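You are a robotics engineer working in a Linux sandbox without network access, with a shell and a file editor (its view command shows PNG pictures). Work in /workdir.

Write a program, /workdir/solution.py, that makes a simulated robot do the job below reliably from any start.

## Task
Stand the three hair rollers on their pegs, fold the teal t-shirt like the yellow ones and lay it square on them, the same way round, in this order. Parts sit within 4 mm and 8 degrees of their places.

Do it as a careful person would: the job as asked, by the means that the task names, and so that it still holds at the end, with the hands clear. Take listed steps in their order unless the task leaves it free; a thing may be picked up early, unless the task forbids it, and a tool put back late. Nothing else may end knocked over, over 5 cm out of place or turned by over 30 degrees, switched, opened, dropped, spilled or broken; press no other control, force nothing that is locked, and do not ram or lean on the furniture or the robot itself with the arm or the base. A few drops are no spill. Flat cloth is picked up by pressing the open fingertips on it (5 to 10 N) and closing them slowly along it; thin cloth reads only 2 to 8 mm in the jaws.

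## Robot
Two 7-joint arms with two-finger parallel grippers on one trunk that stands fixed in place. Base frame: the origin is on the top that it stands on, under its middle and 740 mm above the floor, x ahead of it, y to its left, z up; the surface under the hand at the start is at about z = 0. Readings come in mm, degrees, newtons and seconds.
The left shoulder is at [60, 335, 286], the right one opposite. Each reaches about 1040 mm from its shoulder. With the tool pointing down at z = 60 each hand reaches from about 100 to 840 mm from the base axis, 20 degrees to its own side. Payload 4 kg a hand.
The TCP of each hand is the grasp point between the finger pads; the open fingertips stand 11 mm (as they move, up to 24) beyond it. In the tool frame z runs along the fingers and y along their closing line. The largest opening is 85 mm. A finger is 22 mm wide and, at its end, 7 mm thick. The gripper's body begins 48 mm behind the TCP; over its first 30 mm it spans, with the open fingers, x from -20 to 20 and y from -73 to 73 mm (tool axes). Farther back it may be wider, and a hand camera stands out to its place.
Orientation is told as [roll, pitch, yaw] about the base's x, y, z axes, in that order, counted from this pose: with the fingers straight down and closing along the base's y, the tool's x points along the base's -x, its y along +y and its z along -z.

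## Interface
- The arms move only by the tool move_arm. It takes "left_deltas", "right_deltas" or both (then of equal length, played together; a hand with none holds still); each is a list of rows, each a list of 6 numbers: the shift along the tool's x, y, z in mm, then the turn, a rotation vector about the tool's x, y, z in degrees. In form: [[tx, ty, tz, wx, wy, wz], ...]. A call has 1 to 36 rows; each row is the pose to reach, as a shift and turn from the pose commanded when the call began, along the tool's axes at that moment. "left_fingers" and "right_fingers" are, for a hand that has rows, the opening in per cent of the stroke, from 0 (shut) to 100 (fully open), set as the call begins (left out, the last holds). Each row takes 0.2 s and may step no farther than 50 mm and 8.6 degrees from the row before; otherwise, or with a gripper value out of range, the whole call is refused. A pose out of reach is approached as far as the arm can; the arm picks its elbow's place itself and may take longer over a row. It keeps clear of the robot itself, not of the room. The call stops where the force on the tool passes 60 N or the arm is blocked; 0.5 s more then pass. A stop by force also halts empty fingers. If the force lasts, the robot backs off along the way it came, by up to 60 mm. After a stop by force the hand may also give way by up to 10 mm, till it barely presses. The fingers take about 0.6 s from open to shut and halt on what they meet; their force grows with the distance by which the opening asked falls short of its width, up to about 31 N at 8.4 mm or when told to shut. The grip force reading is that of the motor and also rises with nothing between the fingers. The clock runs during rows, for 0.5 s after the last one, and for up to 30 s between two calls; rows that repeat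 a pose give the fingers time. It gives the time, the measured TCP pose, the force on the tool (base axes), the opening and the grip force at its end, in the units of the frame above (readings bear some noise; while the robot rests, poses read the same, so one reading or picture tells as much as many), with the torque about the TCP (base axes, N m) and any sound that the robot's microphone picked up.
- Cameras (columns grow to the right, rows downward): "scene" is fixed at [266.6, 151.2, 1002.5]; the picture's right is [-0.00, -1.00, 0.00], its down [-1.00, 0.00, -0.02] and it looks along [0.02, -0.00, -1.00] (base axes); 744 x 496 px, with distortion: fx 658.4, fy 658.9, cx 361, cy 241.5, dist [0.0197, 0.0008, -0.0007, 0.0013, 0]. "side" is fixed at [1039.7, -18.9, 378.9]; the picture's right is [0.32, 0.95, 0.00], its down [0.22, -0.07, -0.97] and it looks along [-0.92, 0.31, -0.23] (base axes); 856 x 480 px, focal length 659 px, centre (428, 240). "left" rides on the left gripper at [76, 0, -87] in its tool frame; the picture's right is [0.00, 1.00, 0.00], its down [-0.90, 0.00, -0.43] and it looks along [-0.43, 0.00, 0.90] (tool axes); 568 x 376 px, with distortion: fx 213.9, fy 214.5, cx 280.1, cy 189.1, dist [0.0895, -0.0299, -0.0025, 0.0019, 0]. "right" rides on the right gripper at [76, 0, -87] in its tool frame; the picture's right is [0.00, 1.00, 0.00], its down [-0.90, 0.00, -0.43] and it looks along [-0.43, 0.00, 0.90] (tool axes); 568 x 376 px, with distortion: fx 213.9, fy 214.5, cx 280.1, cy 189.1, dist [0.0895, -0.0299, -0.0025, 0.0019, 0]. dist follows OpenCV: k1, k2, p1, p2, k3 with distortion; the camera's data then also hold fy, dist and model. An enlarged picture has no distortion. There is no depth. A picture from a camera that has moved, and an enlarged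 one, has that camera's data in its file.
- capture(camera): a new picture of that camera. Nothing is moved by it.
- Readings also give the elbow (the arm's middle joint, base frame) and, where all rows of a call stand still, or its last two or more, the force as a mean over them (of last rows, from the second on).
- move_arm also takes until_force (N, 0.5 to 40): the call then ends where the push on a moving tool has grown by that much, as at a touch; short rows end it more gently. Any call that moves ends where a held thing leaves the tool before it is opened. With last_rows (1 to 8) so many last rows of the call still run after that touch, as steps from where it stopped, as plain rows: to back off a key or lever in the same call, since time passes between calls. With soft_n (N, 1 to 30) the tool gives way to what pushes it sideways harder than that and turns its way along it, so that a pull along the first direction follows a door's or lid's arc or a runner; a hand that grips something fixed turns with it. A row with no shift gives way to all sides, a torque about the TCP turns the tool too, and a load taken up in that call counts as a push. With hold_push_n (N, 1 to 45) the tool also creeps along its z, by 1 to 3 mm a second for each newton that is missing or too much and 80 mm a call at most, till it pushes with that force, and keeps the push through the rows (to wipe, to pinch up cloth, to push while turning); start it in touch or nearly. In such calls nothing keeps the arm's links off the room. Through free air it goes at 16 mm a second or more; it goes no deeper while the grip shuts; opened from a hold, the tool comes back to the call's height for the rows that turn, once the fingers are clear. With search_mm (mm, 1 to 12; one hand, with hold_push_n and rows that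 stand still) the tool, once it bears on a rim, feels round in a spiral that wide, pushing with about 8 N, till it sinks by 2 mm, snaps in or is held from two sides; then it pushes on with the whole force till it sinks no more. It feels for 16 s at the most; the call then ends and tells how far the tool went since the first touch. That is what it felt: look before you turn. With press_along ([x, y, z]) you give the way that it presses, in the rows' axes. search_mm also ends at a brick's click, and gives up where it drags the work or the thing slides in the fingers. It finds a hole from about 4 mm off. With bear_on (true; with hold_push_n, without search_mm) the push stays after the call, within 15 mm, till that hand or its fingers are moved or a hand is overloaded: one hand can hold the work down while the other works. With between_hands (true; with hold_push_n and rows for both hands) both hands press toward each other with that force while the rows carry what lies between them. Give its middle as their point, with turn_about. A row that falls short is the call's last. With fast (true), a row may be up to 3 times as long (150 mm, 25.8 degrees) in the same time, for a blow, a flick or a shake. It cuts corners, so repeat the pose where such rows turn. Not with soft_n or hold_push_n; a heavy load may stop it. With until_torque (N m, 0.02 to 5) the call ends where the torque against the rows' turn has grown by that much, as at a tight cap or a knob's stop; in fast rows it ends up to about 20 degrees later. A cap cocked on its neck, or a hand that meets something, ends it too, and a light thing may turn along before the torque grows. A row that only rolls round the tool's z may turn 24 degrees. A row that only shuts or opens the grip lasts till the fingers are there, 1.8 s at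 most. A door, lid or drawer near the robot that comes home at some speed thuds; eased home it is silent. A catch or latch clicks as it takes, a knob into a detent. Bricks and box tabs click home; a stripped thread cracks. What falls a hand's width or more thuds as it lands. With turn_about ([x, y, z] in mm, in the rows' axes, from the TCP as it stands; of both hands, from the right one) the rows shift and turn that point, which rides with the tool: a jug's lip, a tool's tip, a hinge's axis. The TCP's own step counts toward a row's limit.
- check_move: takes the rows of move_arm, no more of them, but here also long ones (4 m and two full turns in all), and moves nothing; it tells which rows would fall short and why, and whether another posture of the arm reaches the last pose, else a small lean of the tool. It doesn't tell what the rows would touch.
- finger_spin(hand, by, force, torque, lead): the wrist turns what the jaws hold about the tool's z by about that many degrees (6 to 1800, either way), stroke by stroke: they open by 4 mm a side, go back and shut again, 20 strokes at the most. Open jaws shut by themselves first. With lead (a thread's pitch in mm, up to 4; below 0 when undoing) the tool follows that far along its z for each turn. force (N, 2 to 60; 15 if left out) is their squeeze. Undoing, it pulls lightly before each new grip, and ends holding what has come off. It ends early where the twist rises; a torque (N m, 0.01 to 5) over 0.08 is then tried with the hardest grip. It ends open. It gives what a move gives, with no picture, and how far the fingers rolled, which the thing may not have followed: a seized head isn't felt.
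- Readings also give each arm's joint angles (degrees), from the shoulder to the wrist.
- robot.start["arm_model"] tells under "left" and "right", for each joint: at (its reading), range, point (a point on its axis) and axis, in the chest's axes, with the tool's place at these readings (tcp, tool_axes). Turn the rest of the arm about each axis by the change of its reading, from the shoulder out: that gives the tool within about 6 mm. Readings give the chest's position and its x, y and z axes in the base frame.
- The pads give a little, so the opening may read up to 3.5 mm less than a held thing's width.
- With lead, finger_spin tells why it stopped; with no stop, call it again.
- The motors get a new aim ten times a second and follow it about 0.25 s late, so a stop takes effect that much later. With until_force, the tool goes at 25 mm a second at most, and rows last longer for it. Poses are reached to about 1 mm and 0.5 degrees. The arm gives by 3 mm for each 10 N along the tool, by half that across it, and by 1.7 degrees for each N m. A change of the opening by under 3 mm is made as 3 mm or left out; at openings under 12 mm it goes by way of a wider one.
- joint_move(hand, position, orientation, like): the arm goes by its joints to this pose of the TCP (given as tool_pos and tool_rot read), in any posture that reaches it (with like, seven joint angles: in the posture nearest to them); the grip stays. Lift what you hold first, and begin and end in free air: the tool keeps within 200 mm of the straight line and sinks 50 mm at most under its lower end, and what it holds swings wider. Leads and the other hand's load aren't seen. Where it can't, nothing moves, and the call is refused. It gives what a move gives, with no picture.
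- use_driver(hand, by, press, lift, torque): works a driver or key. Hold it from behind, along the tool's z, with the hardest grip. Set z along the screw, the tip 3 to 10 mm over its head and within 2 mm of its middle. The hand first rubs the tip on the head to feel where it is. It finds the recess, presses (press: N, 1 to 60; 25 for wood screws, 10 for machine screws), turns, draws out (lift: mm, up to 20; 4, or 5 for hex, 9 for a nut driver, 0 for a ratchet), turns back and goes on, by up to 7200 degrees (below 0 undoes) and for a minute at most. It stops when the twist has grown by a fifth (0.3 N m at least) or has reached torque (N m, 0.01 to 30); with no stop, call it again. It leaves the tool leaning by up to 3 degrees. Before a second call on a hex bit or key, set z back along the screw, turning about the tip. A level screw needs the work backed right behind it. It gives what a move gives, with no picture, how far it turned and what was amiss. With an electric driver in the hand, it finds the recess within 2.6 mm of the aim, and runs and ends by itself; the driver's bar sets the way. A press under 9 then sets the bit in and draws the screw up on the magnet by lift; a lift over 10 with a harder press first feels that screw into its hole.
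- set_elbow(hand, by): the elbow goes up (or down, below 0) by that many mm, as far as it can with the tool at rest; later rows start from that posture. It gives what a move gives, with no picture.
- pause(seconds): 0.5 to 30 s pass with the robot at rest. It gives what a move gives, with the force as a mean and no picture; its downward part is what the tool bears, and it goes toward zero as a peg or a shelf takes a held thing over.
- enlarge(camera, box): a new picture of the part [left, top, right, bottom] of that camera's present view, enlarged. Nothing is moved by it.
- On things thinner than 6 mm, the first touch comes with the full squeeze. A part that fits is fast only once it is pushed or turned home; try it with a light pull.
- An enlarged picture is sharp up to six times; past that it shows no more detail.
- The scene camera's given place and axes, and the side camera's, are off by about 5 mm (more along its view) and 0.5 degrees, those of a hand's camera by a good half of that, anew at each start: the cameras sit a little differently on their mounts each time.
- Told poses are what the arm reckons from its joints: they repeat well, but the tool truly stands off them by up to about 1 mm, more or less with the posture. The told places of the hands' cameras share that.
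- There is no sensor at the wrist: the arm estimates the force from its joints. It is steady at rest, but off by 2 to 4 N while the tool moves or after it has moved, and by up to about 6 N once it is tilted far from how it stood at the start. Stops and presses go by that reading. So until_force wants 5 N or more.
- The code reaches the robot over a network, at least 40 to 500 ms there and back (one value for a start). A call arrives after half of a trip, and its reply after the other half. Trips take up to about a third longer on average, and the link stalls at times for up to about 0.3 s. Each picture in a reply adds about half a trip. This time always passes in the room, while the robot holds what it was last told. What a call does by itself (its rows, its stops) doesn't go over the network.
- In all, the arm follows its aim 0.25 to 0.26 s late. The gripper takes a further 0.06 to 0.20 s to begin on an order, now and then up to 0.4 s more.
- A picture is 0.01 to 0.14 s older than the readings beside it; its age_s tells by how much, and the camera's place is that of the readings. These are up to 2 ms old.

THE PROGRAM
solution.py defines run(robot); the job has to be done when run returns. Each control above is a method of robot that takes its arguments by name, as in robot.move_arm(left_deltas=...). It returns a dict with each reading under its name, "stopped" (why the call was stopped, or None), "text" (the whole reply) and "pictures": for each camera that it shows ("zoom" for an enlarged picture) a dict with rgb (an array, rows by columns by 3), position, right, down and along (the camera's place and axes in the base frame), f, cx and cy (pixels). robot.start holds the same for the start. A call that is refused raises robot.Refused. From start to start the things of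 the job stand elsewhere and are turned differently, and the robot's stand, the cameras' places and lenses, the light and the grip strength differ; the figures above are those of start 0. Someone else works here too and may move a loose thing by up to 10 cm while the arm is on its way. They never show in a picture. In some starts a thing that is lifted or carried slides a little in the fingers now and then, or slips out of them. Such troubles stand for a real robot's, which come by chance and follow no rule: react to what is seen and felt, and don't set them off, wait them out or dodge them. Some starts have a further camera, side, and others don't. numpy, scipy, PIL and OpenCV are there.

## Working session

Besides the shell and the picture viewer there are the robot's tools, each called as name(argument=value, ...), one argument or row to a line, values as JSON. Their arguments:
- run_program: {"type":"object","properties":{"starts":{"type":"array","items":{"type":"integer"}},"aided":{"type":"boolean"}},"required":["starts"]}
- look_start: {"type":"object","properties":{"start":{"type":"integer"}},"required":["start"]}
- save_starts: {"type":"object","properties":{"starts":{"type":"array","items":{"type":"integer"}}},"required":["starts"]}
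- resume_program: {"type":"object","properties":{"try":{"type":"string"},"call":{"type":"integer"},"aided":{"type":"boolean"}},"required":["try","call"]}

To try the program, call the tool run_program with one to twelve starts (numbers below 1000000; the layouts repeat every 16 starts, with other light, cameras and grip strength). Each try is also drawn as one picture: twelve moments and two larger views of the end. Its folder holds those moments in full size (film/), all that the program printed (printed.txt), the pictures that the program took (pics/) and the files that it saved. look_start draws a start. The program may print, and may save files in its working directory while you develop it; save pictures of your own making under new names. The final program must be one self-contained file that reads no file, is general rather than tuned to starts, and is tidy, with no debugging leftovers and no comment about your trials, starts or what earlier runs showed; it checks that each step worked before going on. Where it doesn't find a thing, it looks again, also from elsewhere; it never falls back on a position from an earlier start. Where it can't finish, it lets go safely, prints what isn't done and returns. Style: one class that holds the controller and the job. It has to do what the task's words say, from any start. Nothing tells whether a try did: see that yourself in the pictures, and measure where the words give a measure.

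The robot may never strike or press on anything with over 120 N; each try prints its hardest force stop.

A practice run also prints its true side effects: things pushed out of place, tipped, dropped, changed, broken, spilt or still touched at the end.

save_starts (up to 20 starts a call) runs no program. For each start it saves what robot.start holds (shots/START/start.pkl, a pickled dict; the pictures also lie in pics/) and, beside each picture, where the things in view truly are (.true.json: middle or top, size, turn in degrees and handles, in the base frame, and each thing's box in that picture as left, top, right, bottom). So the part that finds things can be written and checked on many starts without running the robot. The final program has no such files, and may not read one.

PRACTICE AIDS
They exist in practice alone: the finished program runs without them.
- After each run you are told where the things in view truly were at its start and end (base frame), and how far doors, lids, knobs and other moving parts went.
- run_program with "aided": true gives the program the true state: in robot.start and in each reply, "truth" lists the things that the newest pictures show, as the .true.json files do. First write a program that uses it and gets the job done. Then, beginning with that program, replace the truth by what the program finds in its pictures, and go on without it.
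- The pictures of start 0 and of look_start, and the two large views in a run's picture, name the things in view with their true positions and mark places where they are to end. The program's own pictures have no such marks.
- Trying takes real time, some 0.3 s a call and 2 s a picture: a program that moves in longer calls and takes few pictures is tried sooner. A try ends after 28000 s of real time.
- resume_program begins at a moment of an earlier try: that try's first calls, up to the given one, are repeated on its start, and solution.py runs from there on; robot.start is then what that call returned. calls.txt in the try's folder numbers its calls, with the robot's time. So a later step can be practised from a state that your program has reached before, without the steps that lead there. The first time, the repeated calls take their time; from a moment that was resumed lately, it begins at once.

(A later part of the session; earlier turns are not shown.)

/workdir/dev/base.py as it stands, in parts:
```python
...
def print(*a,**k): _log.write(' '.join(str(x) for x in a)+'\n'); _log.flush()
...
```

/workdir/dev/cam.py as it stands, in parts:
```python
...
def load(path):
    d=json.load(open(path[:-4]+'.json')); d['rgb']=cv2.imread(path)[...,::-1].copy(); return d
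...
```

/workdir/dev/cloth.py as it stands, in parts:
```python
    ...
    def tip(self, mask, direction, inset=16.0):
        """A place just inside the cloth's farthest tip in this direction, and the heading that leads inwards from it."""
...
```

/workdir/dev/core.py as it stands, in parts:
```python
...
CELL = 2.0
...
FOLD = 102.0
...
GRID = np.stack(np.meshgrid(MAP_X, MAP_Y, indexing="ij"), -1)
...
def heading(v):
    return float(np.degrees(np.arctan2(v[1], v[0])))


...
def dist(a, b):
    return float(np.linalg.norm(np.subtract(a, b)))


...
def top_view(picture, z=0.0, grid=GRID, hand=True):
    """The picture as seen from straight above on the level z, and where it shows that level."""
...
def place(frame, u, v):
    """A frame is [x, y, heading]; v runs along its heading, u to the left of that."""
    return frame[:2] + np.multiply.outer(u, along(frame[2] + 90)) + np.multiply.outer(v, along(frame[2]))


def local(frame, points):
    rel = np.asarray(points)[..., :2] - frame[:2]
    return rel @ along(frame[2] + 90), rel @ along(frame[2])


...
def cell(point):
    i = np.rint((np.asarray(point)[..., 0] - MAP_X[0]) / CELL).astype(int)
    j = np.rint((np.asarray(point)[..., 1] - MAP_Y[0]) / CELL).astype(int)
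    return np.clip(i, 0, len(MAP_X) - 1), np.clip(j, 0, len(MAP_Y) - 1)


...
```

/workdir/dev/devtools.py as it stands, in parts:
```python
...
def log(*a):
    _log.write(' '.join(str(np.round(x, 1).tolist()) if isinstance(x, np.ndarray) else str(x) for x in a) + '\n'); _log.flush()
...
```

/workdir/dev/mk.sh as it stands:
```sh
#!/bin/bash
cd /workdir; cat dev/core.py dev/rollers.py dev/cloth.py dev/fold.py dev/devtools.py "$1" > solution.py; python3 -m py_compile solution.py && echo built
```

View /tmp/a.png

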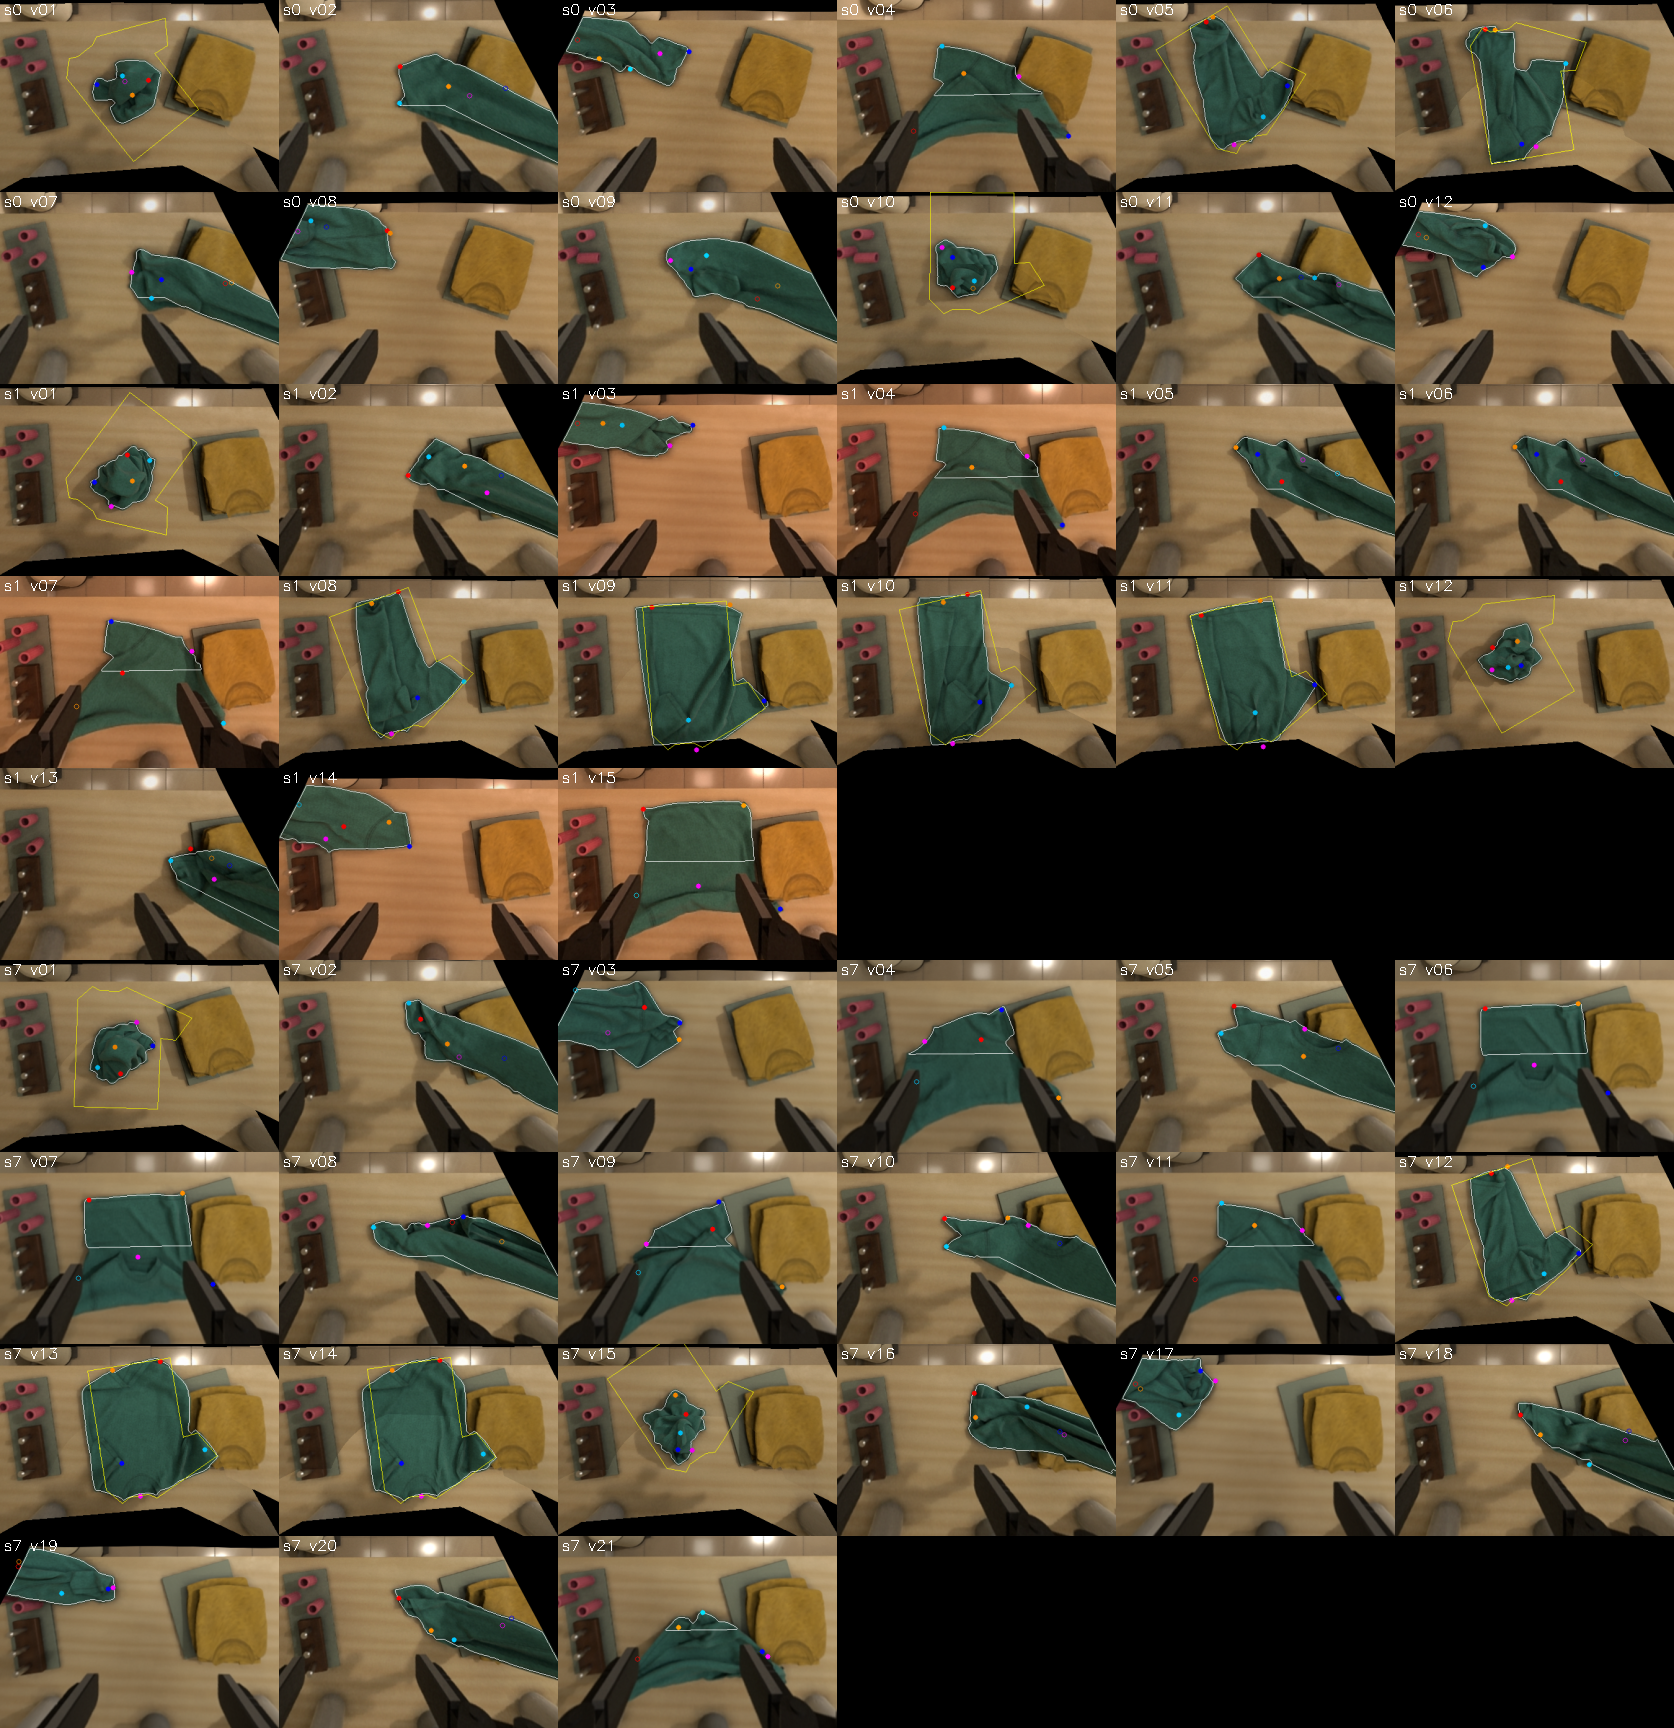

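```bash
cd /workdir; python3 dev/sheet.py 020 8:11 1 1.5 2; grep -n "grips" -A9 runs/020_start1/log.txt | cut -c1-215 | grep -v "capture\|view" | tail -36; echo; grep -n "grips" -A6 runs/020_start7/log.txt | cut -c1-215| grep -v "capture\|view" | tail -14; grep -B5 "LOST the shirt slipped" runs/020_start0/log.txt | cut -c1-215
```

```text
103-#82 move n=7 t=173.1 dt=2.2 real=30 L 600,-173,440 F-3,4,-0 w2.4 E297,195 J31,41,-37,38,31,71,-61 R 182,-223,439 F3,0,-2 w3.2 E-89,-405 J25,-23,-7,99,-4,100,-25 
104-#83 move n=21 t=178.0 dt=4.9 real=35 L 522,228,33 F-2,0,2 w2.4 E364,375 J-7,47,-31,100,35,42,-50 R 102,176,35 F1,0,-2 w3.2 E179,-66 J67,44,-23,106,28,22,-100 
105-#84 move n=4 t=180.1 dt=2.1 real=12 L 522,228,126 F0,3,-1 w40.5 E315,385 J-11,39,-37,96,28,54,-44 R 107,156,124 F-1,0,-1 w40.5 E185,-137 J59,34,-32,106,23,34,-96 
--
114:grips [110.6, -9.7] [507.5, 21.0]
115-#90 move n=7 t=188.5 dt=3.5 real=4 L 512,22,47 F1,2,0 w32.3 E387,247 J15,54,-36,83,36,54,-65 R 108,-8,50 F-0,-1,-1 w32.3 E141,-130 J69,31,-16,128,21,23,-98 
116-#91 move n=2 t=189.7 dt=1.2 real=5 L 513,22,26 F0,1,8 w32.3 E394,242 J16,56,-34,84,37,51,-66 R 109,-8,26 F0,-2,8 w32.3 E139,-105 J72,35,-12,129,22,18,-99 
117-#92 move n=3 t=191.5 dt=1.8 real=13 L 512,23,26 F0,2,4 w3.6 E392,243 J16,55,-34,84,37,51,-66 R 108,-8,27 F-1,-0,2 w4.1 E138,-107 J72,34,-12,129,22,18,-99 
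118-#93 move n=10 t=194.2 dt=2.7 real=21 L 583,37,430 F-0,2,-1 w3.6 E301,270 J16,37,-40,39,27,96,-48 R 187,-12,430 F-0,1,-2 w4.1 E94,-301 J48,6,-23,78,2,98,-64 
119-#94 move n=4 t=196.6 dt=2.4 real=15 L 613,41,430 F-1,1,-1 w3.6 E308,277 J14,38,-42,40,30,92,-47 R 157,-15,430 F3,0,-1 w4.1 E90,-303 J51,6,-25,79,2,99,-68 stopped in row 4 (right hand): the force on the tool chan
120-span 459.38
121-#95 move n=7 t=198.7 dt=2.1 real=34 L 616,-171,441 F-2,2,-1 w3.6 E303,200 J30,41,-39,39,33,69,-61 R 167,-226,439 F2,2,-0 w4.1 E-75,-453 J41,-26,-1,100,-1,100,-35 
122-#96 move n=21 t=203.6 dt=4.9 real=92 L 538,226,32 F1,1,3 w3.6 E374,390 J-10,50,-35,97,38,45,-50 R 87,175,35 F1,0,-1 w4.1 E145,-62 J74,42,-16,108,23,20,-99 
123-#97 move n=4 t=205.7 dt=2.1 real=31 L 538,228,125 F0,3,0 w40.5 E331,399 J-13,42,-41,93,32,57,-46 R 90,153,124 F1,0,-2 w40.0 E149,-136 J67,31,-24,108,18,31,-94 
--
132:grips [168.3, 8.0] [538.1, 95.5]
133-#103 move n=5 t=213.8 dt=3.2 real=8 L 543,94,48 F-1,1,1 w31.6 E392,301 J6,53,-36,86,36,53,-67 R 168,9,50 F1,0,0 w32.3 E154,-127 J67,32,-7,123,9,25,-68 
134-#104 move n=2 t=214.9 dt=1.1 real=18 L 544,93,25 F2,1,8 w31.6 E399,295 J7,55,-34,86,37,50,-68 R 168,10,26 F-0,1,5 w32.3 E158,-106 J68,36,-6,124,10,20,-68 
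135-#105 move n=3 t=216.8 dt=1.9 real=36 L 543,94,27 F1,0,3 w3.2 E399,296 J7,54,-34,87,37,50,-67 R 168,10,28 F-0,2,1 w4.1 E159,-108 J67,35,-6,124,10,21,-68 
136-#106 move n=10 t=219.6 dt=2.8 real=50 L 574,36,430 F1,2,-1 w2.8 E301,274 J15,37,-43,41,28,97,-49 R 196,-12,430 F-0,1,-1 w4.1 E84,-301 J59,5,-9,78,1,97,-60 
137-#107 move n=4 t=221.8 dt=2.2 real=29 L 599,38,430 F-3,2,1 w2.8 E302,281 J13,36,-42,42,28,92,-48 R 170,-14,430 F3,-0,0 w4.1 E83,-300 J61,5,-11,78,1,99,-65 stopped in row 3 (right hand): the force on the tool chan
138-span 431.48
139-#108 move n=7 t=223.9 dt=2.1 real=29 L 603,-172,440 F-2,4,0 w2.8 E300,196 J31,41,-39,38,33,72,-62 R 181,-224,441 F2,2,-1 w4.1 E-38,-464 J52,-23,5,99,2,100,-39 
140-#109 move n=21 t=228.9 dt=5.0 real=103 L 523,227,34 F0,2,2 w2.8 E368,389 J-10,49,-35,100,38,44,-52 R 97,173,35 F2,0,-2 w4.1 E144,-63 J74,42,-12,107,8,20,-83 
141-#110 move n=4 t=231.6 dt=2.7 real=39 L 524,227,125 F2,-0,1 w39.6 E323,399 J-13,41,-42,96,32,56,-47 R 103,154,125 F0,-1,-1 w40.0 E139,-134 J70,30,-16,107,6,32,-80 
--
150:grips [138.3, -35.1] [512.4, 56.0]
151-#116 move n=5 t=240.6 dt=3.3 real=8 L 516,56,48 F-0,2,-1 w32.3 E385,272 J11,52,-35,87,36,52,-73 R 135,-36,50 F-1,1,-2 w32.1 E137,-144 J69,29,-8,132,9,20,-70 
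152-#117 move n=2 t=241.7 dt=1.1 real=11 L 517,56,26 F1,1,6 w32.8 E393,265 J12,54,-34,87,37,50,-73 R 135,-36,26 F-0,-0,4 w32.3 E141,-116 J71,33,-6,133,10,14,-71 
153-#118 move n=3 t=243.1 dt=1.4 real=24 L 516,56,27 F-0,-0,3 w4.3 E393,267 J12,54,-34,87,37,50,-73 R 135,-36,27 F-0,0,-0 w4.1 E139,-118 J71,33,-5,133,10,15,-71 
154-#119 move n=10 t=245.8 dt=2.7 real=35 L 577,37,430 F2,1,-0 w4.1 E309,270 J15,38,-44,38,30,99,-49 R 193,-12,430 F-1,1,-0 w3.6 E88,-293 J60,6,-8,77,1,99,-60 
155-#120 move n=4 t=247.9 dt=2.1 real=20 L 602,40,430 F0,2,-1 w0.0 E307,280 J13,37,-44,40,31,93,-48 R 168,-14,430 F-1,-0,-1 w3.6 E83,-299 J62,5,-10,78,0,99,-64 stopped in row 3 (left hand): the force on the tool cha
156-LOST the shirt slipped out
157-#121 move n=3 t=250.1 dt=2.2 real=19 L 602,39,430 F2,1,-2 w85.3 E307,280 J13,37,-44,40,30,93,-48 R 168,-14,431 F-0,1,-1 w3.6 E84,-297 J62,6,-10,78,1,100,-65 
158-#122 move n=7 t=252.4 dt=2.3 real=18 L 448,489,399 F-0,2,-0 w85.3 E137,453 J-55,21,-50,72,16,95,8 
159-#123 set_ n=0 t=253.8 dt=1.4 real=15 L 449,489,399 F1,1,-0 w85.3 E140,433 J-49,19,-40,72,12,94,11  left hand out of reach, approached as far as the arm can: row 1

173-#136 move n=5 t=286.3 dt=3.0 real=8 L 554,16,48 F-0,-2,-1 w31.5 E374,203 J23,54,-19,74,19,55,-54 R 175,-44,49 F-1,0,-0 w32.3 E170,-156 J59,30,-11,131,16,21,-75 
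174-#137 move n=2 t=287.3 dt=1.0 real=14 L 555,16,27 F-1,-0,6 w31.9 E380,198 J23,56,-18,75,19,52,-55 R 175,-43,25 F-2,-1,6 w32.8 E175,-129 J62,33,-8,132,18,15,-77 
175-#138 move n=3 t=289.1 dt=1.8 real=40 L 554,16,28 F-0,-0,3 w1.7 E379,198 J23,55,-18,75,19,52,-55 R 176,-44,27 F-1,1,1 w4.4 E174,-131 J62,33,-8,132,18,16,-76 
176-#139 move n=4 t=292.1 dt=3.0 real=49 L 553,17,117 F-1,-1,-0 w50.0 E350,214 J23,48,-19,71,17,63,-53 R 176,-43,119 F-0,-0,-1 w50.0 E144,-224 J54,19,-17,127,10,35,-69 
177-LOST the shirt's edge was missed
178-#140 move n=3 t=294.4 dt=2.3 real=3 L 553,16,118 F-1,-1,-0 w84.8 E350,213 J23,48,-19,71,17,63,-53 R 175,-43,119 F-1,-0,-1 w84.8 E144,-224 J54,19,-17,127,10,35,-70 
--
187:grips [171.9, -43.8] [551.9, 10.9]
188-#146 move n=5 t=301.8 dt=3.0 real=6 L 556,14,49 F0,0,-1 w32.3 E377,205 J22,54,-20,73,21,56,-55 R 171,-43,50 F0,-0,-0 w31.9 E167,-154 J60,29,-11,131,15,20,-76 
189-#147 move n=2 t=302.8 dt=1.0 real=20 L 557,14,26 F-1,-1,6 w32.3 E384,201 J23,56,-20,74,21,53,-56 R 171,-43,25 F-1,-2,9 w32.3 E171,-128 J63,33,-8,132,17,15,-77 
190-#148 move n=3 t=304.6 dt=1.8 real=40 L 556,14,28 F-0,-1,2 w3.1 E384,202 J22,56,-20,74,21,53,-55 R 171,-43,27 F-0,-1,2 w4.0 E169,-129 J63,33,-8,132,17,15,-77 
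191-#149 move n=10 t=307.2 dt=2.6 real=46 L 577,37,430 F-1,0,-1 w2.7 E282,250 J21,34,-23,40,15,96,-43 R 193,-11,430 F-1,-0,-2 w4.0 E94,-297 J51,7,-19,77,2,98,-62 
192-#150 move n=4 t=309.3 dt=2.1 real=33 L 618,43,430 F-2,0,-0 w0.0 E292,259 J18,36,-25,39,18,90,-42 R 153,-16,429 F-0,-0,0 w3.6 E85,-306 J54,5,-21,79,2,99,-68 stopped in row 3 (left hand): the held thing left the t
193-LOST the shirt slipped out
view 9 
#89 move n=7 t=197.0 dt=3.2 real=44 L 416,136,47 F1,-0,0 w35.6 E404,405 J-11,58,-66,112,64,58,18 
#90 move n=2 t=198.1 dt=1.1 real=18 L 416,135,24 F1,1,11 w35.9 E413,398 J-10,59,-63,113,68,56,16 
#91 move n=3 t=199.9 dt=1.8 real=33 L 416,136,26 F1,0,5 w6.5 E412,397 J-9,59,-63,113,68,56,16 
#92 move n=10 t=201.2 dt=1.3 real=29 L 415,135,195 F2,0,0 w0.0 E312,411 J-16,40,-72,103,41,69,-4 R 320,-221,311 F0,1,1 w4.3 E99,-320 J22,5,-1,101,0,84,3 stopped in row 4 (left hand): the held thing left the tool; th
LOST the shirt slipped out
```

View /tmp/a.png

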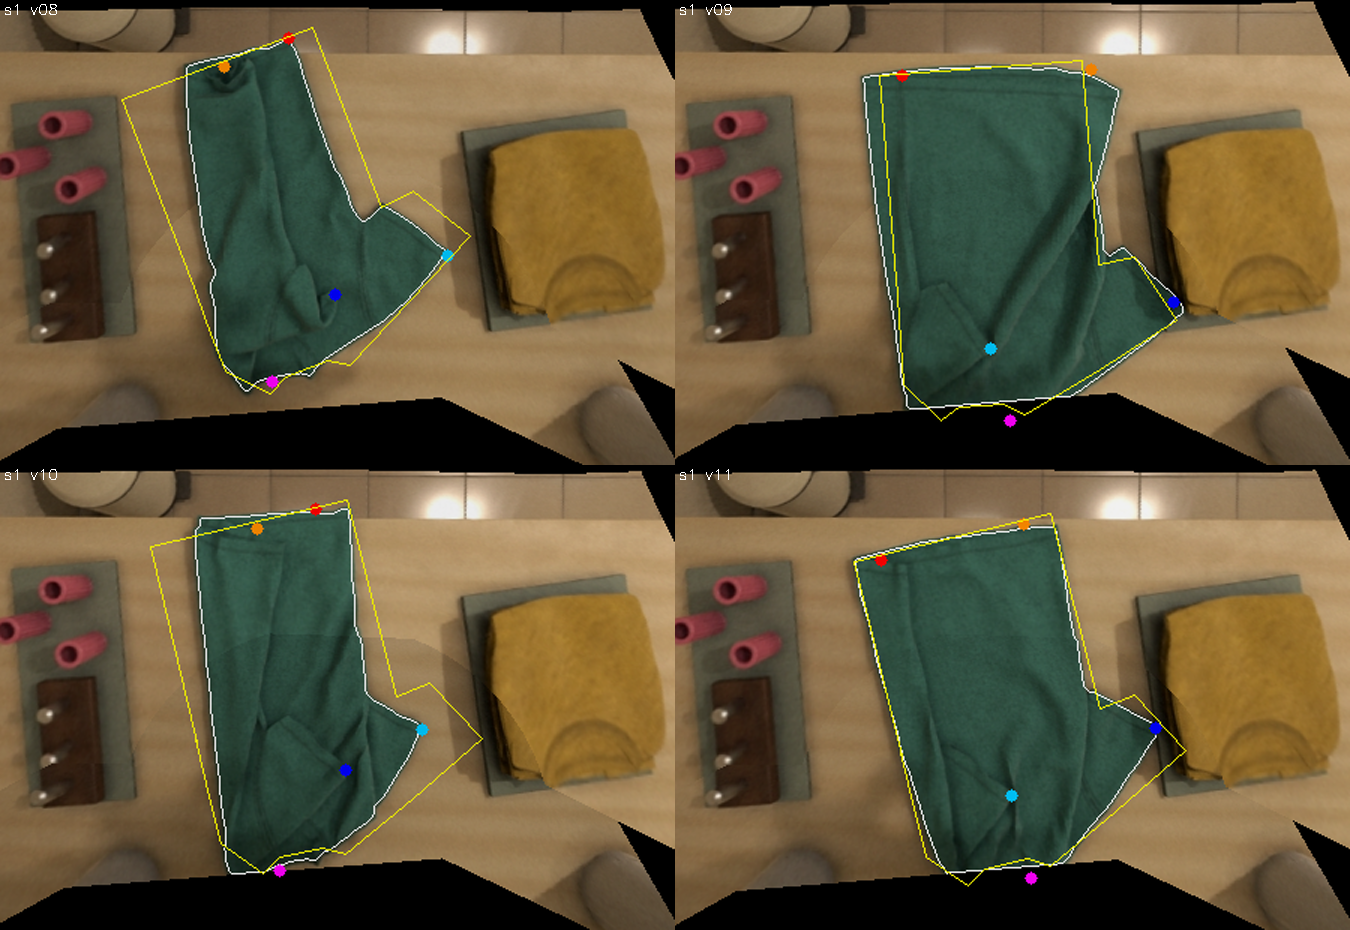

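```bash
cd /workdir; nproc; for d in runs/019_start* runs/020_start* runs/018_start107; do python3 - $d <<'E'
import sys,re,os
L=open(sys.argv[1]+'/log.txt').read()
a=[(float(t),float(dt),float(r)) for t,dt,r in re.findall(r't=([\d.]+) dt=([\d.]+) real=(\d+)',L)]
import numpy as np
a=np.array(a); b=np.array_split(a,6)
print(sys.argv[1],'sim %.0f real %.0f'%(a[:,1].sum(),a[:,2].sum()),['%.1f'%(x[:,2].sum()/x[:,1].sum()) for x in b])
E
done; ls -l --time-style=full-iso runs/020_start*/log.txt runs/020_start*/v01.png | cut -c30-; grep END runs/020_start3/log.txt
```

```text
2
runs/019_start0 sim 93 real 752 ['4.6', '15.9', '10.4', '5.7', '6.0', '5.5']
runs/019_start1 sim 98 real 649 ['3.1', '8.9', '9.0', '8.2', '6.3', '4.2']
runs/019_start2 sim 91 real 623 ['3.8', '8.6', '9.4', '8.0', '5.9', '4.6']
runs/019_start3 sim 96 real 680 ['3.8', '13.4', '8.2', '5.8', '5.8', '4.9']
runs/019_start4 sim 53 real 364 ['0.8', '7.5', '7.3', '10.0', '11.9', '6.9']
runs/019_start5 sim 96 real 712 ['4.9', '16.1', '8.2', '5.3', '6.4', '3.8']
runs/020_start0 sim 486 real 4960 ['12.4', '9.1', '11.1', '11.0', '9.3', '8.4']
runs/020_start1 sim 373 real 3646 ['10.2', '8.4', '9.3', '11.2', '9.4', '10.0']
runs/020_start3 sim 191 real 1729 ['9.7', '11.6', '9.6', '7.0', '10.8', '5.6']
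runs/020_start7 sim 493 real 4950 ['11.3', '9.7', '12.9', '8.6', '8.7', '8.9']
runs/018_start107 sim 134 real 435 ['2.5', '2.9', '4.0', '3.2', '2.2', '4.7']
69 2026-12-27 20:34:27.735681138 +0000 runs/020_start0/log.txt
13 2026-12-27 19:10:13.127467943 +0000 runs/020_start0/v01.png
33 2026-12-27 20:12:15.129416399 +0000 runs/020_start1/log.txt
73 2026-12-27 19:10:10.591467836 +0000 runs/020_start1/v01.png
67 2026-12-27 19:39:42.627542577 +0000 runs/020_start3/log.txt
81 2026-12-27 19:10:14.327467993 +0000 runs/020_start3/v01.png
54 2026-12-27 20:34:19.603680795 +0000 runs/020_start7/log.txt
00 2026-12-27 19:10:13.655467965 +0000 runs/020_start7/v01.png
END {'name': 'teal t-shirt', 'centre': [338.0, -259.0, 63.0], 'corners': [[472.0, -174.0, 68.0], [234.0, -153.0, 76.0], [208.0, -350.0, 66.0], [406.0, -390.0, 58.0]], 'top_z': 90.0, 'own_corners': [[224.0, -360.0, 39.0], [287.0, -162.0, 67.0], [290.0, -225.0, 59.0], [290.0, -245.0, 55.0]], 'lies_open': 0.31, 'neck': [219.0, -225.0, 48.0]}
```

```bash
cd /workdir; ls runs/020_start3/film; python3 - <<'E'
import cv2,glob,pickle,numpy as np,sys
sys.path.insert(0,'.')
f=cv2.imread('runs/020_start3/film.png'); big=f[600:]
side=cv2.imread(sorted(glob.glob('runs/020_start3/pics/*side.png'))[-1])
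side=cv2.resize(side[220:440,0:260],(520,440),interpolation=cv2.INTER_CUBIC)
r=cv2.imread(sorted(glob.glob('runs/020_start3/pics/*right.png'))[-1]); r=cv2.resize(r[30:230,160:420],(572,440),interpolation=cv2.INTER_CUBIC)
row=np.hstack([side,r]); row=np.pad(row,((0,0),(0,1280-row.shape[1]),(0,0)))
import importlib.util
spec=importlib.util.spec_from_file_location('core','dev/core.py'); c=importlib.util.module_from_spec(spec); spec.loader.exec_module(c)
ims=[]
for p in sorted(glob.glob('runs/020_start*/z*.pkl')):
    z,fr,face,q=pickle.load(open(p,'rb'))
    u,v=np.meshgrid(np.arange(-106,107,1.0),np.arange(-100,100,1.0)); g=c.place(fr,u,430*fr[3]+v)
    im=c.top_view(z,4,g,hand=False)[0][...,::-1].astype(float); im=np.clip(im*110/np.median(im[60:120,70:140,1]),0,255).astype(np.uint8).copy()
    cv2.putText(im,'%s %s %.2f'%(p[14:-4],'F' if face else 'B',q),(2,12),0,0.45,(255,255,255),1); ims.append(im)
while len(ims)%6: ims.append(ims[0]*0)
z=np.vstack([np.hstack(ims[i:i+6]) for i in range(0,len(ims),6)]); z=np.pad(z,((0,0),(0,2),(0,0)))
cv2.imwrite('/tmp/a.png',np.vstack([big,row,z]))
E
```

```text
00_0s.png
01_19s.png
02_33s.png
03_50s.png
04_64s.png
05_78s.png
06_86s.png
07_107s.png
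08_119s.png
09_143s.png
10_163s.png
11_192s.png
```

View /tmp/a.png

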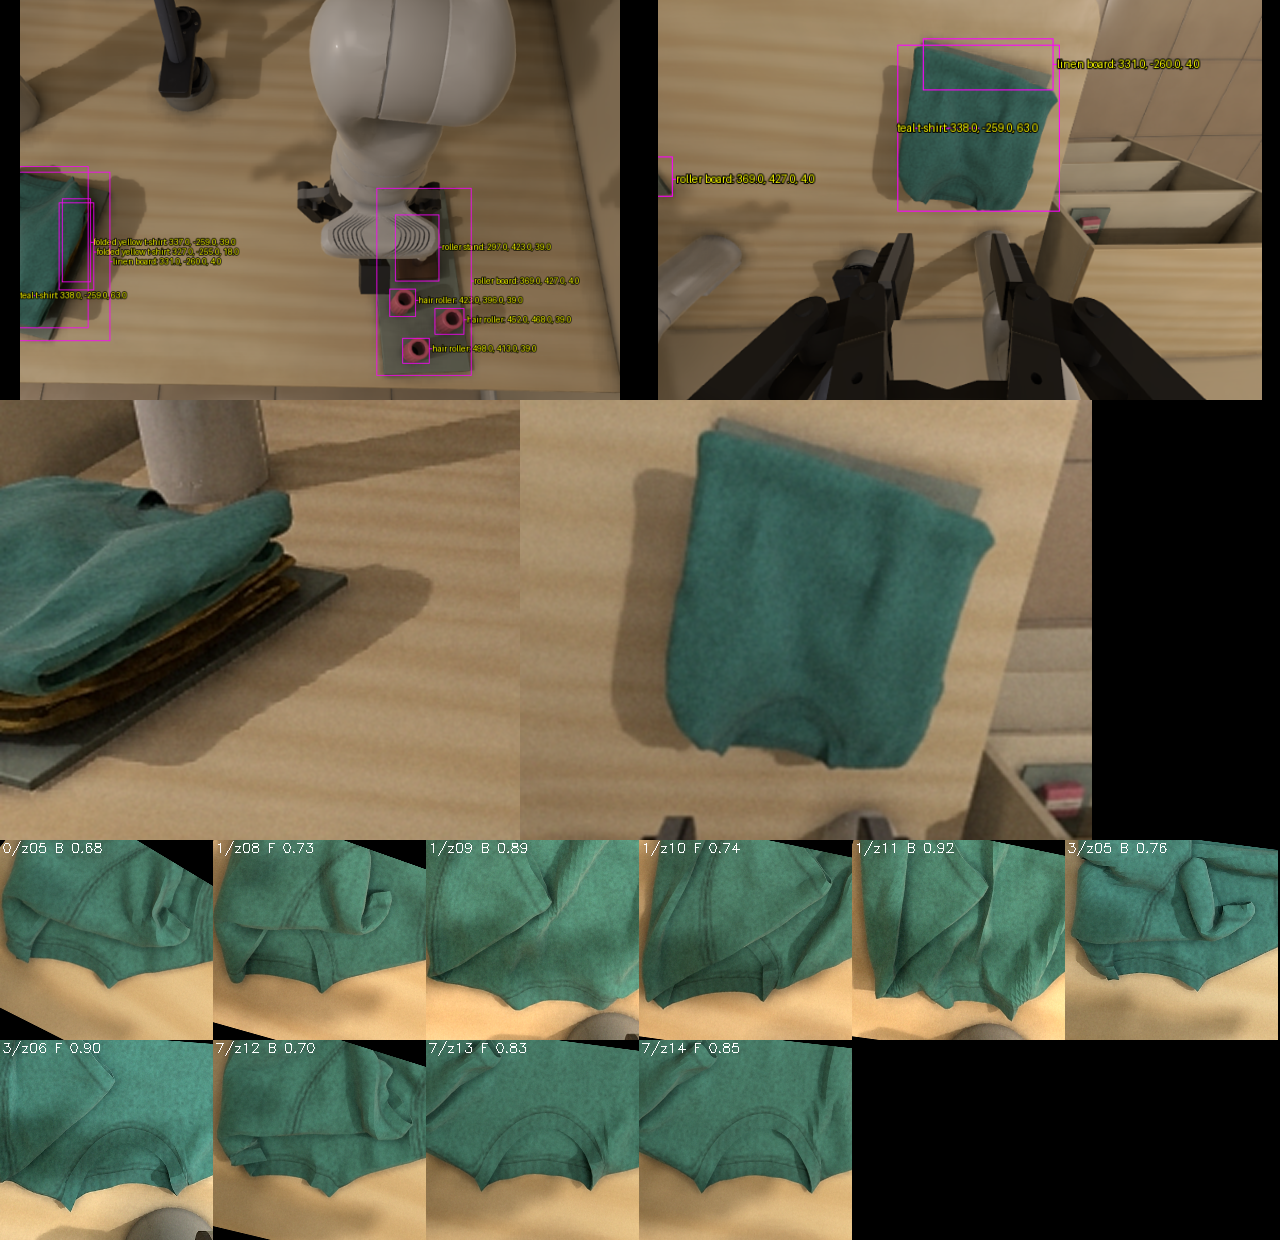

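```bash
cd /workdir; grep -A8 "^view 6" runs/020_start7/log.txt | cut -c1-200
cat > dev/t_fit.py <<'E'
import sys,glob,pickle,time
exec(open('/workdir/dev/core.py').read().split('class Lost')[0])
HALF=[(168, 0), (170, 285), (218, 278), (268, 370), (160, 428), (72,467), (54, 485), (30, 471)]
OUT=np.array(HALF + [(-u, v) for u, v in HALF[::-1]], float)
def trace(corners, step=8.0):
    c=np.array(corners,float); s=np.r_[0,np.cumsum(np.linalg.norm(np.diff(c,axis=0),axis=1))]
    t=np.arange(0,s[-1],step); return np.c_[np.interp(t,s,c[:,0]),np.interp(t,s,c[:,1])]
def fit_edge(gap, frame, edge, span=(70,50,24)):
    mid=edge.mean(0); best=None
    du,dv=(a.ravel() for a in np.meshgrid(np.arange(-span[0],span[0]+1,3.),np.arange(-span[1],span[1]+1,3.)))
    centres=place(frame,mid[0]+du,mid[1]+dv)
    for t in np.arange(-span[2],span[2]+1,3.):
        rel=place(np.array([0,0,frame[2]+t]),*(edge-mid).T)
        c=gap[cell(centres[:,None]+rel)].mean(1); cc=c+(du**2+dv**2)/4000+t*t/800
        k=cc.argmin()
        if best is None or cc[k]<best[0]: best=(cc[k],c[k],np.r_[centres[k]-place(np.array([0,0,frame[2]+t]),*mid),frame[2]+t])
    return best[2],best[1]
def gapmap(mask): return np.minimum(np.abs((ndimage.distance_transform_edt(mask)-0.5)*mask+(ndimage.distance_transform_edt(~mask)-0.5)*~mask)*CELL,14)
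TOP=trace([(240,385),(160,428),(72,467),(54,485),(30,471),(-30,471),(-54,485),(-72,467)],6)
HEM=trace([(20,0),(168,0),(169,120)])
RIGHT=trace([(-60,0),*HALF,(-30,471),(-54,485)],12)
def fit_all(mask):
    gap=cv2.GaussianBlur(np.minimum((ndimage.distance_transform_edt(mask)+ndimage.distance_transform_edt(~mask))*CELL,30).astype(np.float32),(0,0),1)
    m=GRID[mask].mean(0); f=np.r_[m-place(np.array([0,0,187.]),30,250),187]
    return fit_edge(gap,f,RIGHT,(70,50,30))
if __name__=='__main__':
    ims=[]
    for p in ['020_start3/v06','020_start1/v09','020_start1/v10','020_start1/v11','020_start7/v13','018_start107/v03','018_start107/v04','020_start3/v05','020_start1/v08','020_start0/v05','020_start7/v12','020_start0/v06']:
        d=pickle.load(open('/workdir/runs/'+p+'.pkl','rb')); m=d['mask']; t=time.time()
        f,q=fit_all(m); g=gapmap(m); ft,qt=fit_edge(g,f,TOP,(60,45,21)); fh,qh=fit_edge(g,f,HEM,(60,45,21))
        a,b=place(ft,FOLD,432),place(fh,FOLD,20)
        print(p,np.round(f),'%.1f top %.1f hem %.1f'%(q,qt,qh),'neck err',np.round(local(ft,np.array(d['truth']['neck'])[:2])),'len %.0f'%dist(a,b),'turns %.0f %.0f'%((ft[2]-heading(a-b)+180)%360-180,(fh[2]-heading(a-b)+180)%360-180),'%.2fs'%(time.time()-t))
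        im=np.ascontiguousarray(d['rgb'][...,::-1]); px=lambda P:np.rint((P-GRID[0,0])[...,::-1]/CELL).astype(np.int32)
        cv2.polylines(im,[px(place(f,*RIGHT.T))],False,(0,255,255),1); cv2.polylines(im,[px(place(ft,*TOP.T)),px(place(fh,*HEM.T))],False,(0,0,255),1)
        for x in (a,b): cv2.circle(im,tuple(map(int,px(x))),3,(255,255,255),-1)
        ims.append(im[::-1,::-1][110:400,260:520])
    cv2.imwrite('/tmp/a.png',np.vstack([np.hstack(ims[i:i+6]) for i in (0,6)]))
E
python3 dev/t_fit.py
```

```text
view 6 
#56 move n=5 t=123.5 dt=2.3 real=36 R 463,-90,51 F-2,0,6 w36.3 E265,-138 J44,42,21,101,-20,41,-41 
#57 move n=2 t=124.5 dt=1.0 real=19 R 464,-92,35 F-2,-5,26 w44.1 E274,-130 J44,44,20,101,-20,40,-41 
#58 move n=3 t=126.2 dt=1.7 real=35 R 464,-92,36 F-4,-5,23 w31.5 E274,-135 J44,43,20,102,-21,39,-40 
#59 move n=4 t=129.5 dt=3.3 real=70 R 462,-89,88 F-0,1,0 w70.8 E246,-149 J46,38,22,100,-18,46,-43 
#60 move n=5 t=131.7 dt=2.2 real=27 R 480,58,379 F0,1,0 w70.3 E229,-144 J49,36,16,43,-10,99,-38 
#61 capture right [[465, 213, 5], [486, -90, 11], [192, -188, 18], [212, 247, 174]] [281, 54, 6] 0.6
view 7 
#62 move n=5 t=134.0 dt=2.3 real=30 R 464,-83,49 F0,0,1 w36.3 E266,-133 J45,42,21,100,-21,42,-46 
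020_start3/v06 [539. 110. 187.] 7.1 top 3.7 hem 1.3 neck err [-20. 482.] len 394 turns -2 -2 0.16s
020_start1/v09 [531. 128. 187.] 10.8 top 3.7 hem 2.6 neck err [-13. 495.] len 368 turns 2 -16 0.15s
020_start1/v10 [553. 201. 184.] 9.4 top 6.1 hem 1.5 neck err [  4. 477.] len 386 turns 12 -6 0.15s
020_start1/v11 [526. 170. 193.] 12.9 top 4.6 hem 1.3 neck err [  6. 480.] len 370 turns 10 -8 0.15s
020_start7/v13 [608.  64. 181.] 13.1 top 3.1 hem 6.4 neck err [ -2. 477.] len 372 turns -7 2 0.15s
018_start107/v03 [556. 138. 184.] 7.9 top 3.3 hem 1.2 neck err [  6. 473.] len 396 turns 4 -2 0.15s
018_start107/v04 [542. 158. 187.] 6.6 top 3.8 hem 1.6 neck err [-11. 471.] len 396 turns 0 -6 0.15s
020_start3/v05 [605. 225. 190.] 14.5 top 2.9 hem 8.1 neck err [  8. 473.] len 355 turns -8 1 0.15s
020_start1/v08 [538. 278. 199.] 12.0 top 3.2 hem 1.7 neck err [ -5. 475.] len 376 turns -6 -3 0.16s
020_start0/v05 [562. 315. 205.] 15.8 top 3.8 hem 5.2 neck err [-10. 476.] len 357 turns -13 -1 0.15s
020_start7/v12 [520. 293. 205.] 14.1 top 3.5 hem 3.5 neck err [  3. 475.] len 364 turns -11 -5 0.15s
020_start0/v06 [545. 287. 199.] 20.4 top 5.8 hem 5.8 neck err [111. 454.] len 375 turns -1 -13 0.16s
```

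View /tmp/a.png

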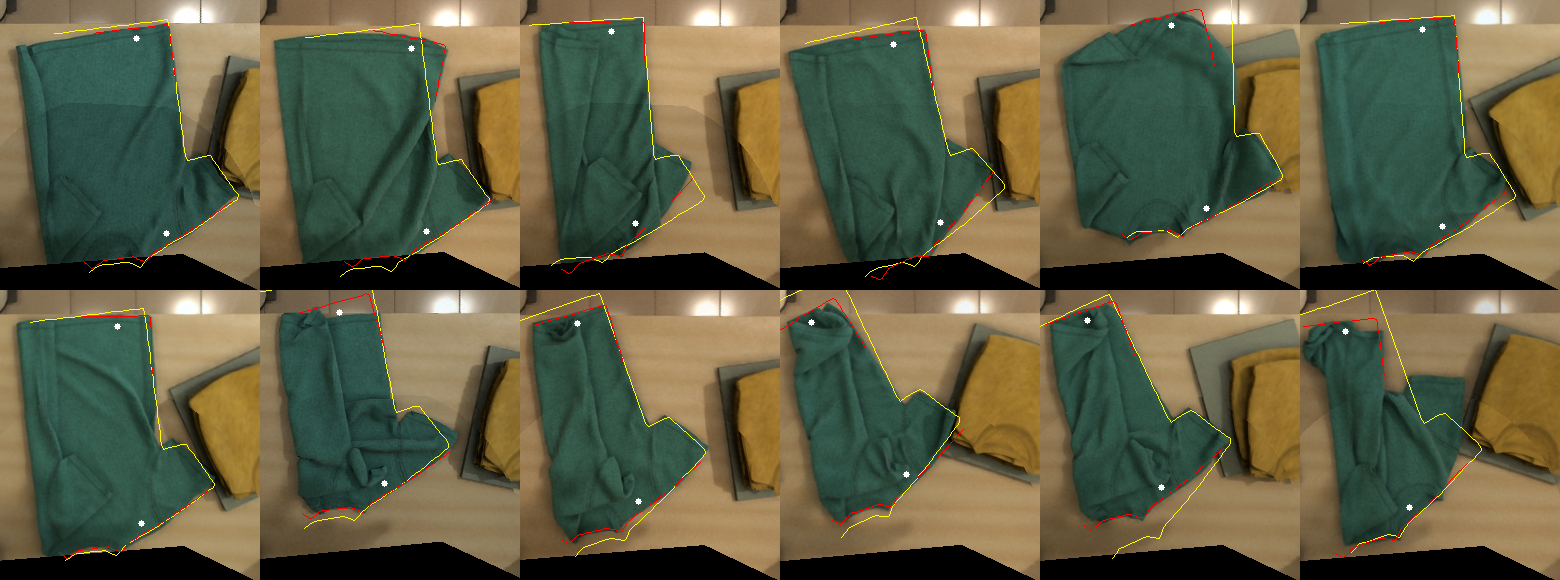

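```bash
cd /workdir; cat > dev/t2.py <<'E'
exec(open('/workdir/dev/t_fit.py').read().split("if __name__")[0])
HALF=[(168,0),(170,270),(218,263),(268,355),(160,413),(72,452),(54,470),(30,456)]
SH=trace([*HALF[2:],(-30,456),(-54,470)],6)
HE=trace([(-169,100),(-168,0),(168,0),(169,100)])
ims=[]
for p in ['0/v04','1/v04','1/v07','3/v04','7/v11','7/v04','7/v09','7/v06','7/v07','1/v15','7/v21','0/v14']:
    d=pickle.load(open('/workdir/runs/020_start'+p+'.pkl','rb')); m=d['mask']; P=GRID[m]; tip=P[P[:,0].argmax()]
    g=gapmap(m); res=[]
    for edge,h,uv in ((SH,-45,(268,355)),(SH*[-1,1],45,(-268,355)),(HE,180,None)):
        f=np.r_[tip-place(np.array([0,0,h]),*uv),h] if uv else np.r_[tip[0],P[P[:,0]>tip[0]-80,1].mean(),180]
        res.append(fit_edge(g,f,edge,(45,45,24))+(edge,))
    print(p,[(np.round(f[2]),round(q,1)) for f,q,e in res],'area',(P[:,0]>tip[0]-100).sum()*4,'tip',tip,'side',tip[1]-P[P[:,0]>tip[0]-100,1].mean())
    f,q,e=min(res,key=lambda r:r[1])
    im=np.ascontiguousarray(d['rgb'][...,::-1]); px=lambda P:np.rint((P-GRID[0,0])[...,::-1]/CELL).astype(np.int32)
    cv2.polylines(im,[px(place(f,*e.T))],False,(0,0,255),1); cv2.circle(im,tuple(map(int,px(place(f,112,414)))),3,(255,255,255),-1)
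    ims.append(im[::-1,::-1][110:310,260:520])
cv2.imwrite('/tmp/a.png',np.vstack([np.hstack(ims[i:i+6]) for i in (0,6)]))
E
python3 dev/t2.py
cat > dev/t3.py <<'E'
exec(open('/workdir/dev/t_fit.py').read().split("if __name__")[0])
ims=[]
for p in sorted(glob.glob('/workdir/runs/020_start*/z*.pkl')):
    z,fr,face,q=pickle.load(open(p,'rb'))
    d=pickle.load(open(p.replace('/z','/v'),'rb')); m=d['mask']
    f,q=fit_all(m); ft,qt=fit_edge(gapmap(m),f,TOP,(60,45,21))
    u,v=np.meshgrid(np.arange(-95,95,.75),np.arange(370,505,.75)); g=place(ft,u,v)
    im=top_view(z,4,g,hand=False)[0]
    L=np.log(im[...,1]+5.0)
    r=cv2.GaussianBlur(L,(0,0),4)-cv2.GaussianBlur(L,(0,0),1.0)
    a=np.clip(im[...,::-1]*(110/np.median(im[:60,:,1])),0,255).astype(np.uint8); b=cv2.cvtColor(np.clip(128-r*1000,0,255).astype(np.uint8),cv2.COLOR_GRAY2BGR)
    ims.append(np.vstack([a,b]))
while len(ims)%5: ims.append(ims[0]*0)
z=np.vstack([np.hstack(ims[i:i+5]) for i in range(0,len(ims),5)])
a=cv2.imread('/tmp/a.png'); cv2.imwrite('/tmp/a.png',np.vstack([a,np.pad(z,((0,0),(0,a.shape[1]-z.shape[1]),(0,0)))]))
E
python3 dev/t3.py
```

```text
0/v04 [(np.float64(-45.0), np.float64(3.4)), (np.float64(39.0), np.float64(11.9)), (np.float64(165.0), np.float64(7.9))] area 19216 tip [470. 152.] side 79.87260616153206
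1/v04 [(np.float64(-39.0), np.float64(3.0)), (np.float64(33.0), np.float64(11.6)), (np.float64(168.0), np.float64(8.2))] area 21012 tip [478. 160.] side 103.5225585379783
1/v07 [(np.float64(-42.0), np.float64(3.3)), (np.float64(36.0), np.float64(11.6)), (np.float64(165.0), np.float64(7.6))] area 19592 tip [474. 124.] side 76.5634953042058
3/v04 [(np.float64(-39.0), np.float64(2.3)), (np.float64(36.0), np.float64(11.8)), (np.float64(168.0), np.float64(8.2))] area 21816 tip [482. 156.] side 99.99559955995599
7/v11 [(np.float64(-42.0), np.float64(3.6)), (np.float64(33.0), np.float64(11.1)), (np.float64(168.0), np.float64(7.8))] area 20668 tip [450. 146.] side 90.87594348751693
7/v04 [(np.float64(-33.0), np.float64(11.8)), (np.float64(45.0), np.float64(3.2)), (np.float64(195.0), np.float64(8.1))] area 17412 tip [468. -40.] side -84.83023202389157
7/v09 [(np.float64(-30.0), np.float64(11.6)), (np.float64(51.0), np.float64(4.1)), (np.float64(201.0), np.float64(7.9))] area 14480 tip [458. -34.] side -71.88729281767957
7/v06 [(np.float64(-24.0), np.float64(10.9)), (np.float64(27.0), np.float64(4.6)), (np.float64(183.0), np.float64(2.2))] area 30816 tip [ 478. -100.] side -153.10306334371757
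7/v07 [(np.float64(-21.0), np.float64(10.8)), (np.float64(27.0), np.float64(4.6)), (np.float64(183.0), np.float64(2.4))] area 30564 tip [484. -92.] side -148.24394712733937
1/v15 [(np.float64(-36.0), np.float64(10.6)), (np.float64(30.0), np.float64(6.3)), (np.float64(183.0), np.float64(3.4))] area 31136 tip [512. -36.] side -77.51541623843782
7/v21 [(np.float64(-51.0), np.float64(8.5)), (np.float64(30.0), np.float64(9.0)), (np.float64(174.0), np.float64(10.8))] area 7952 tip [372.  32.] side -8.683098591549296
0/v14 [(np.float64(-57.0), np.float64(7.3)), (np.float64(42.0), np.float64(11.6)), (np.float64(156.0), np.float64(11.0))] area 7340 tip [386. 158.] side 25.595640326975484
```

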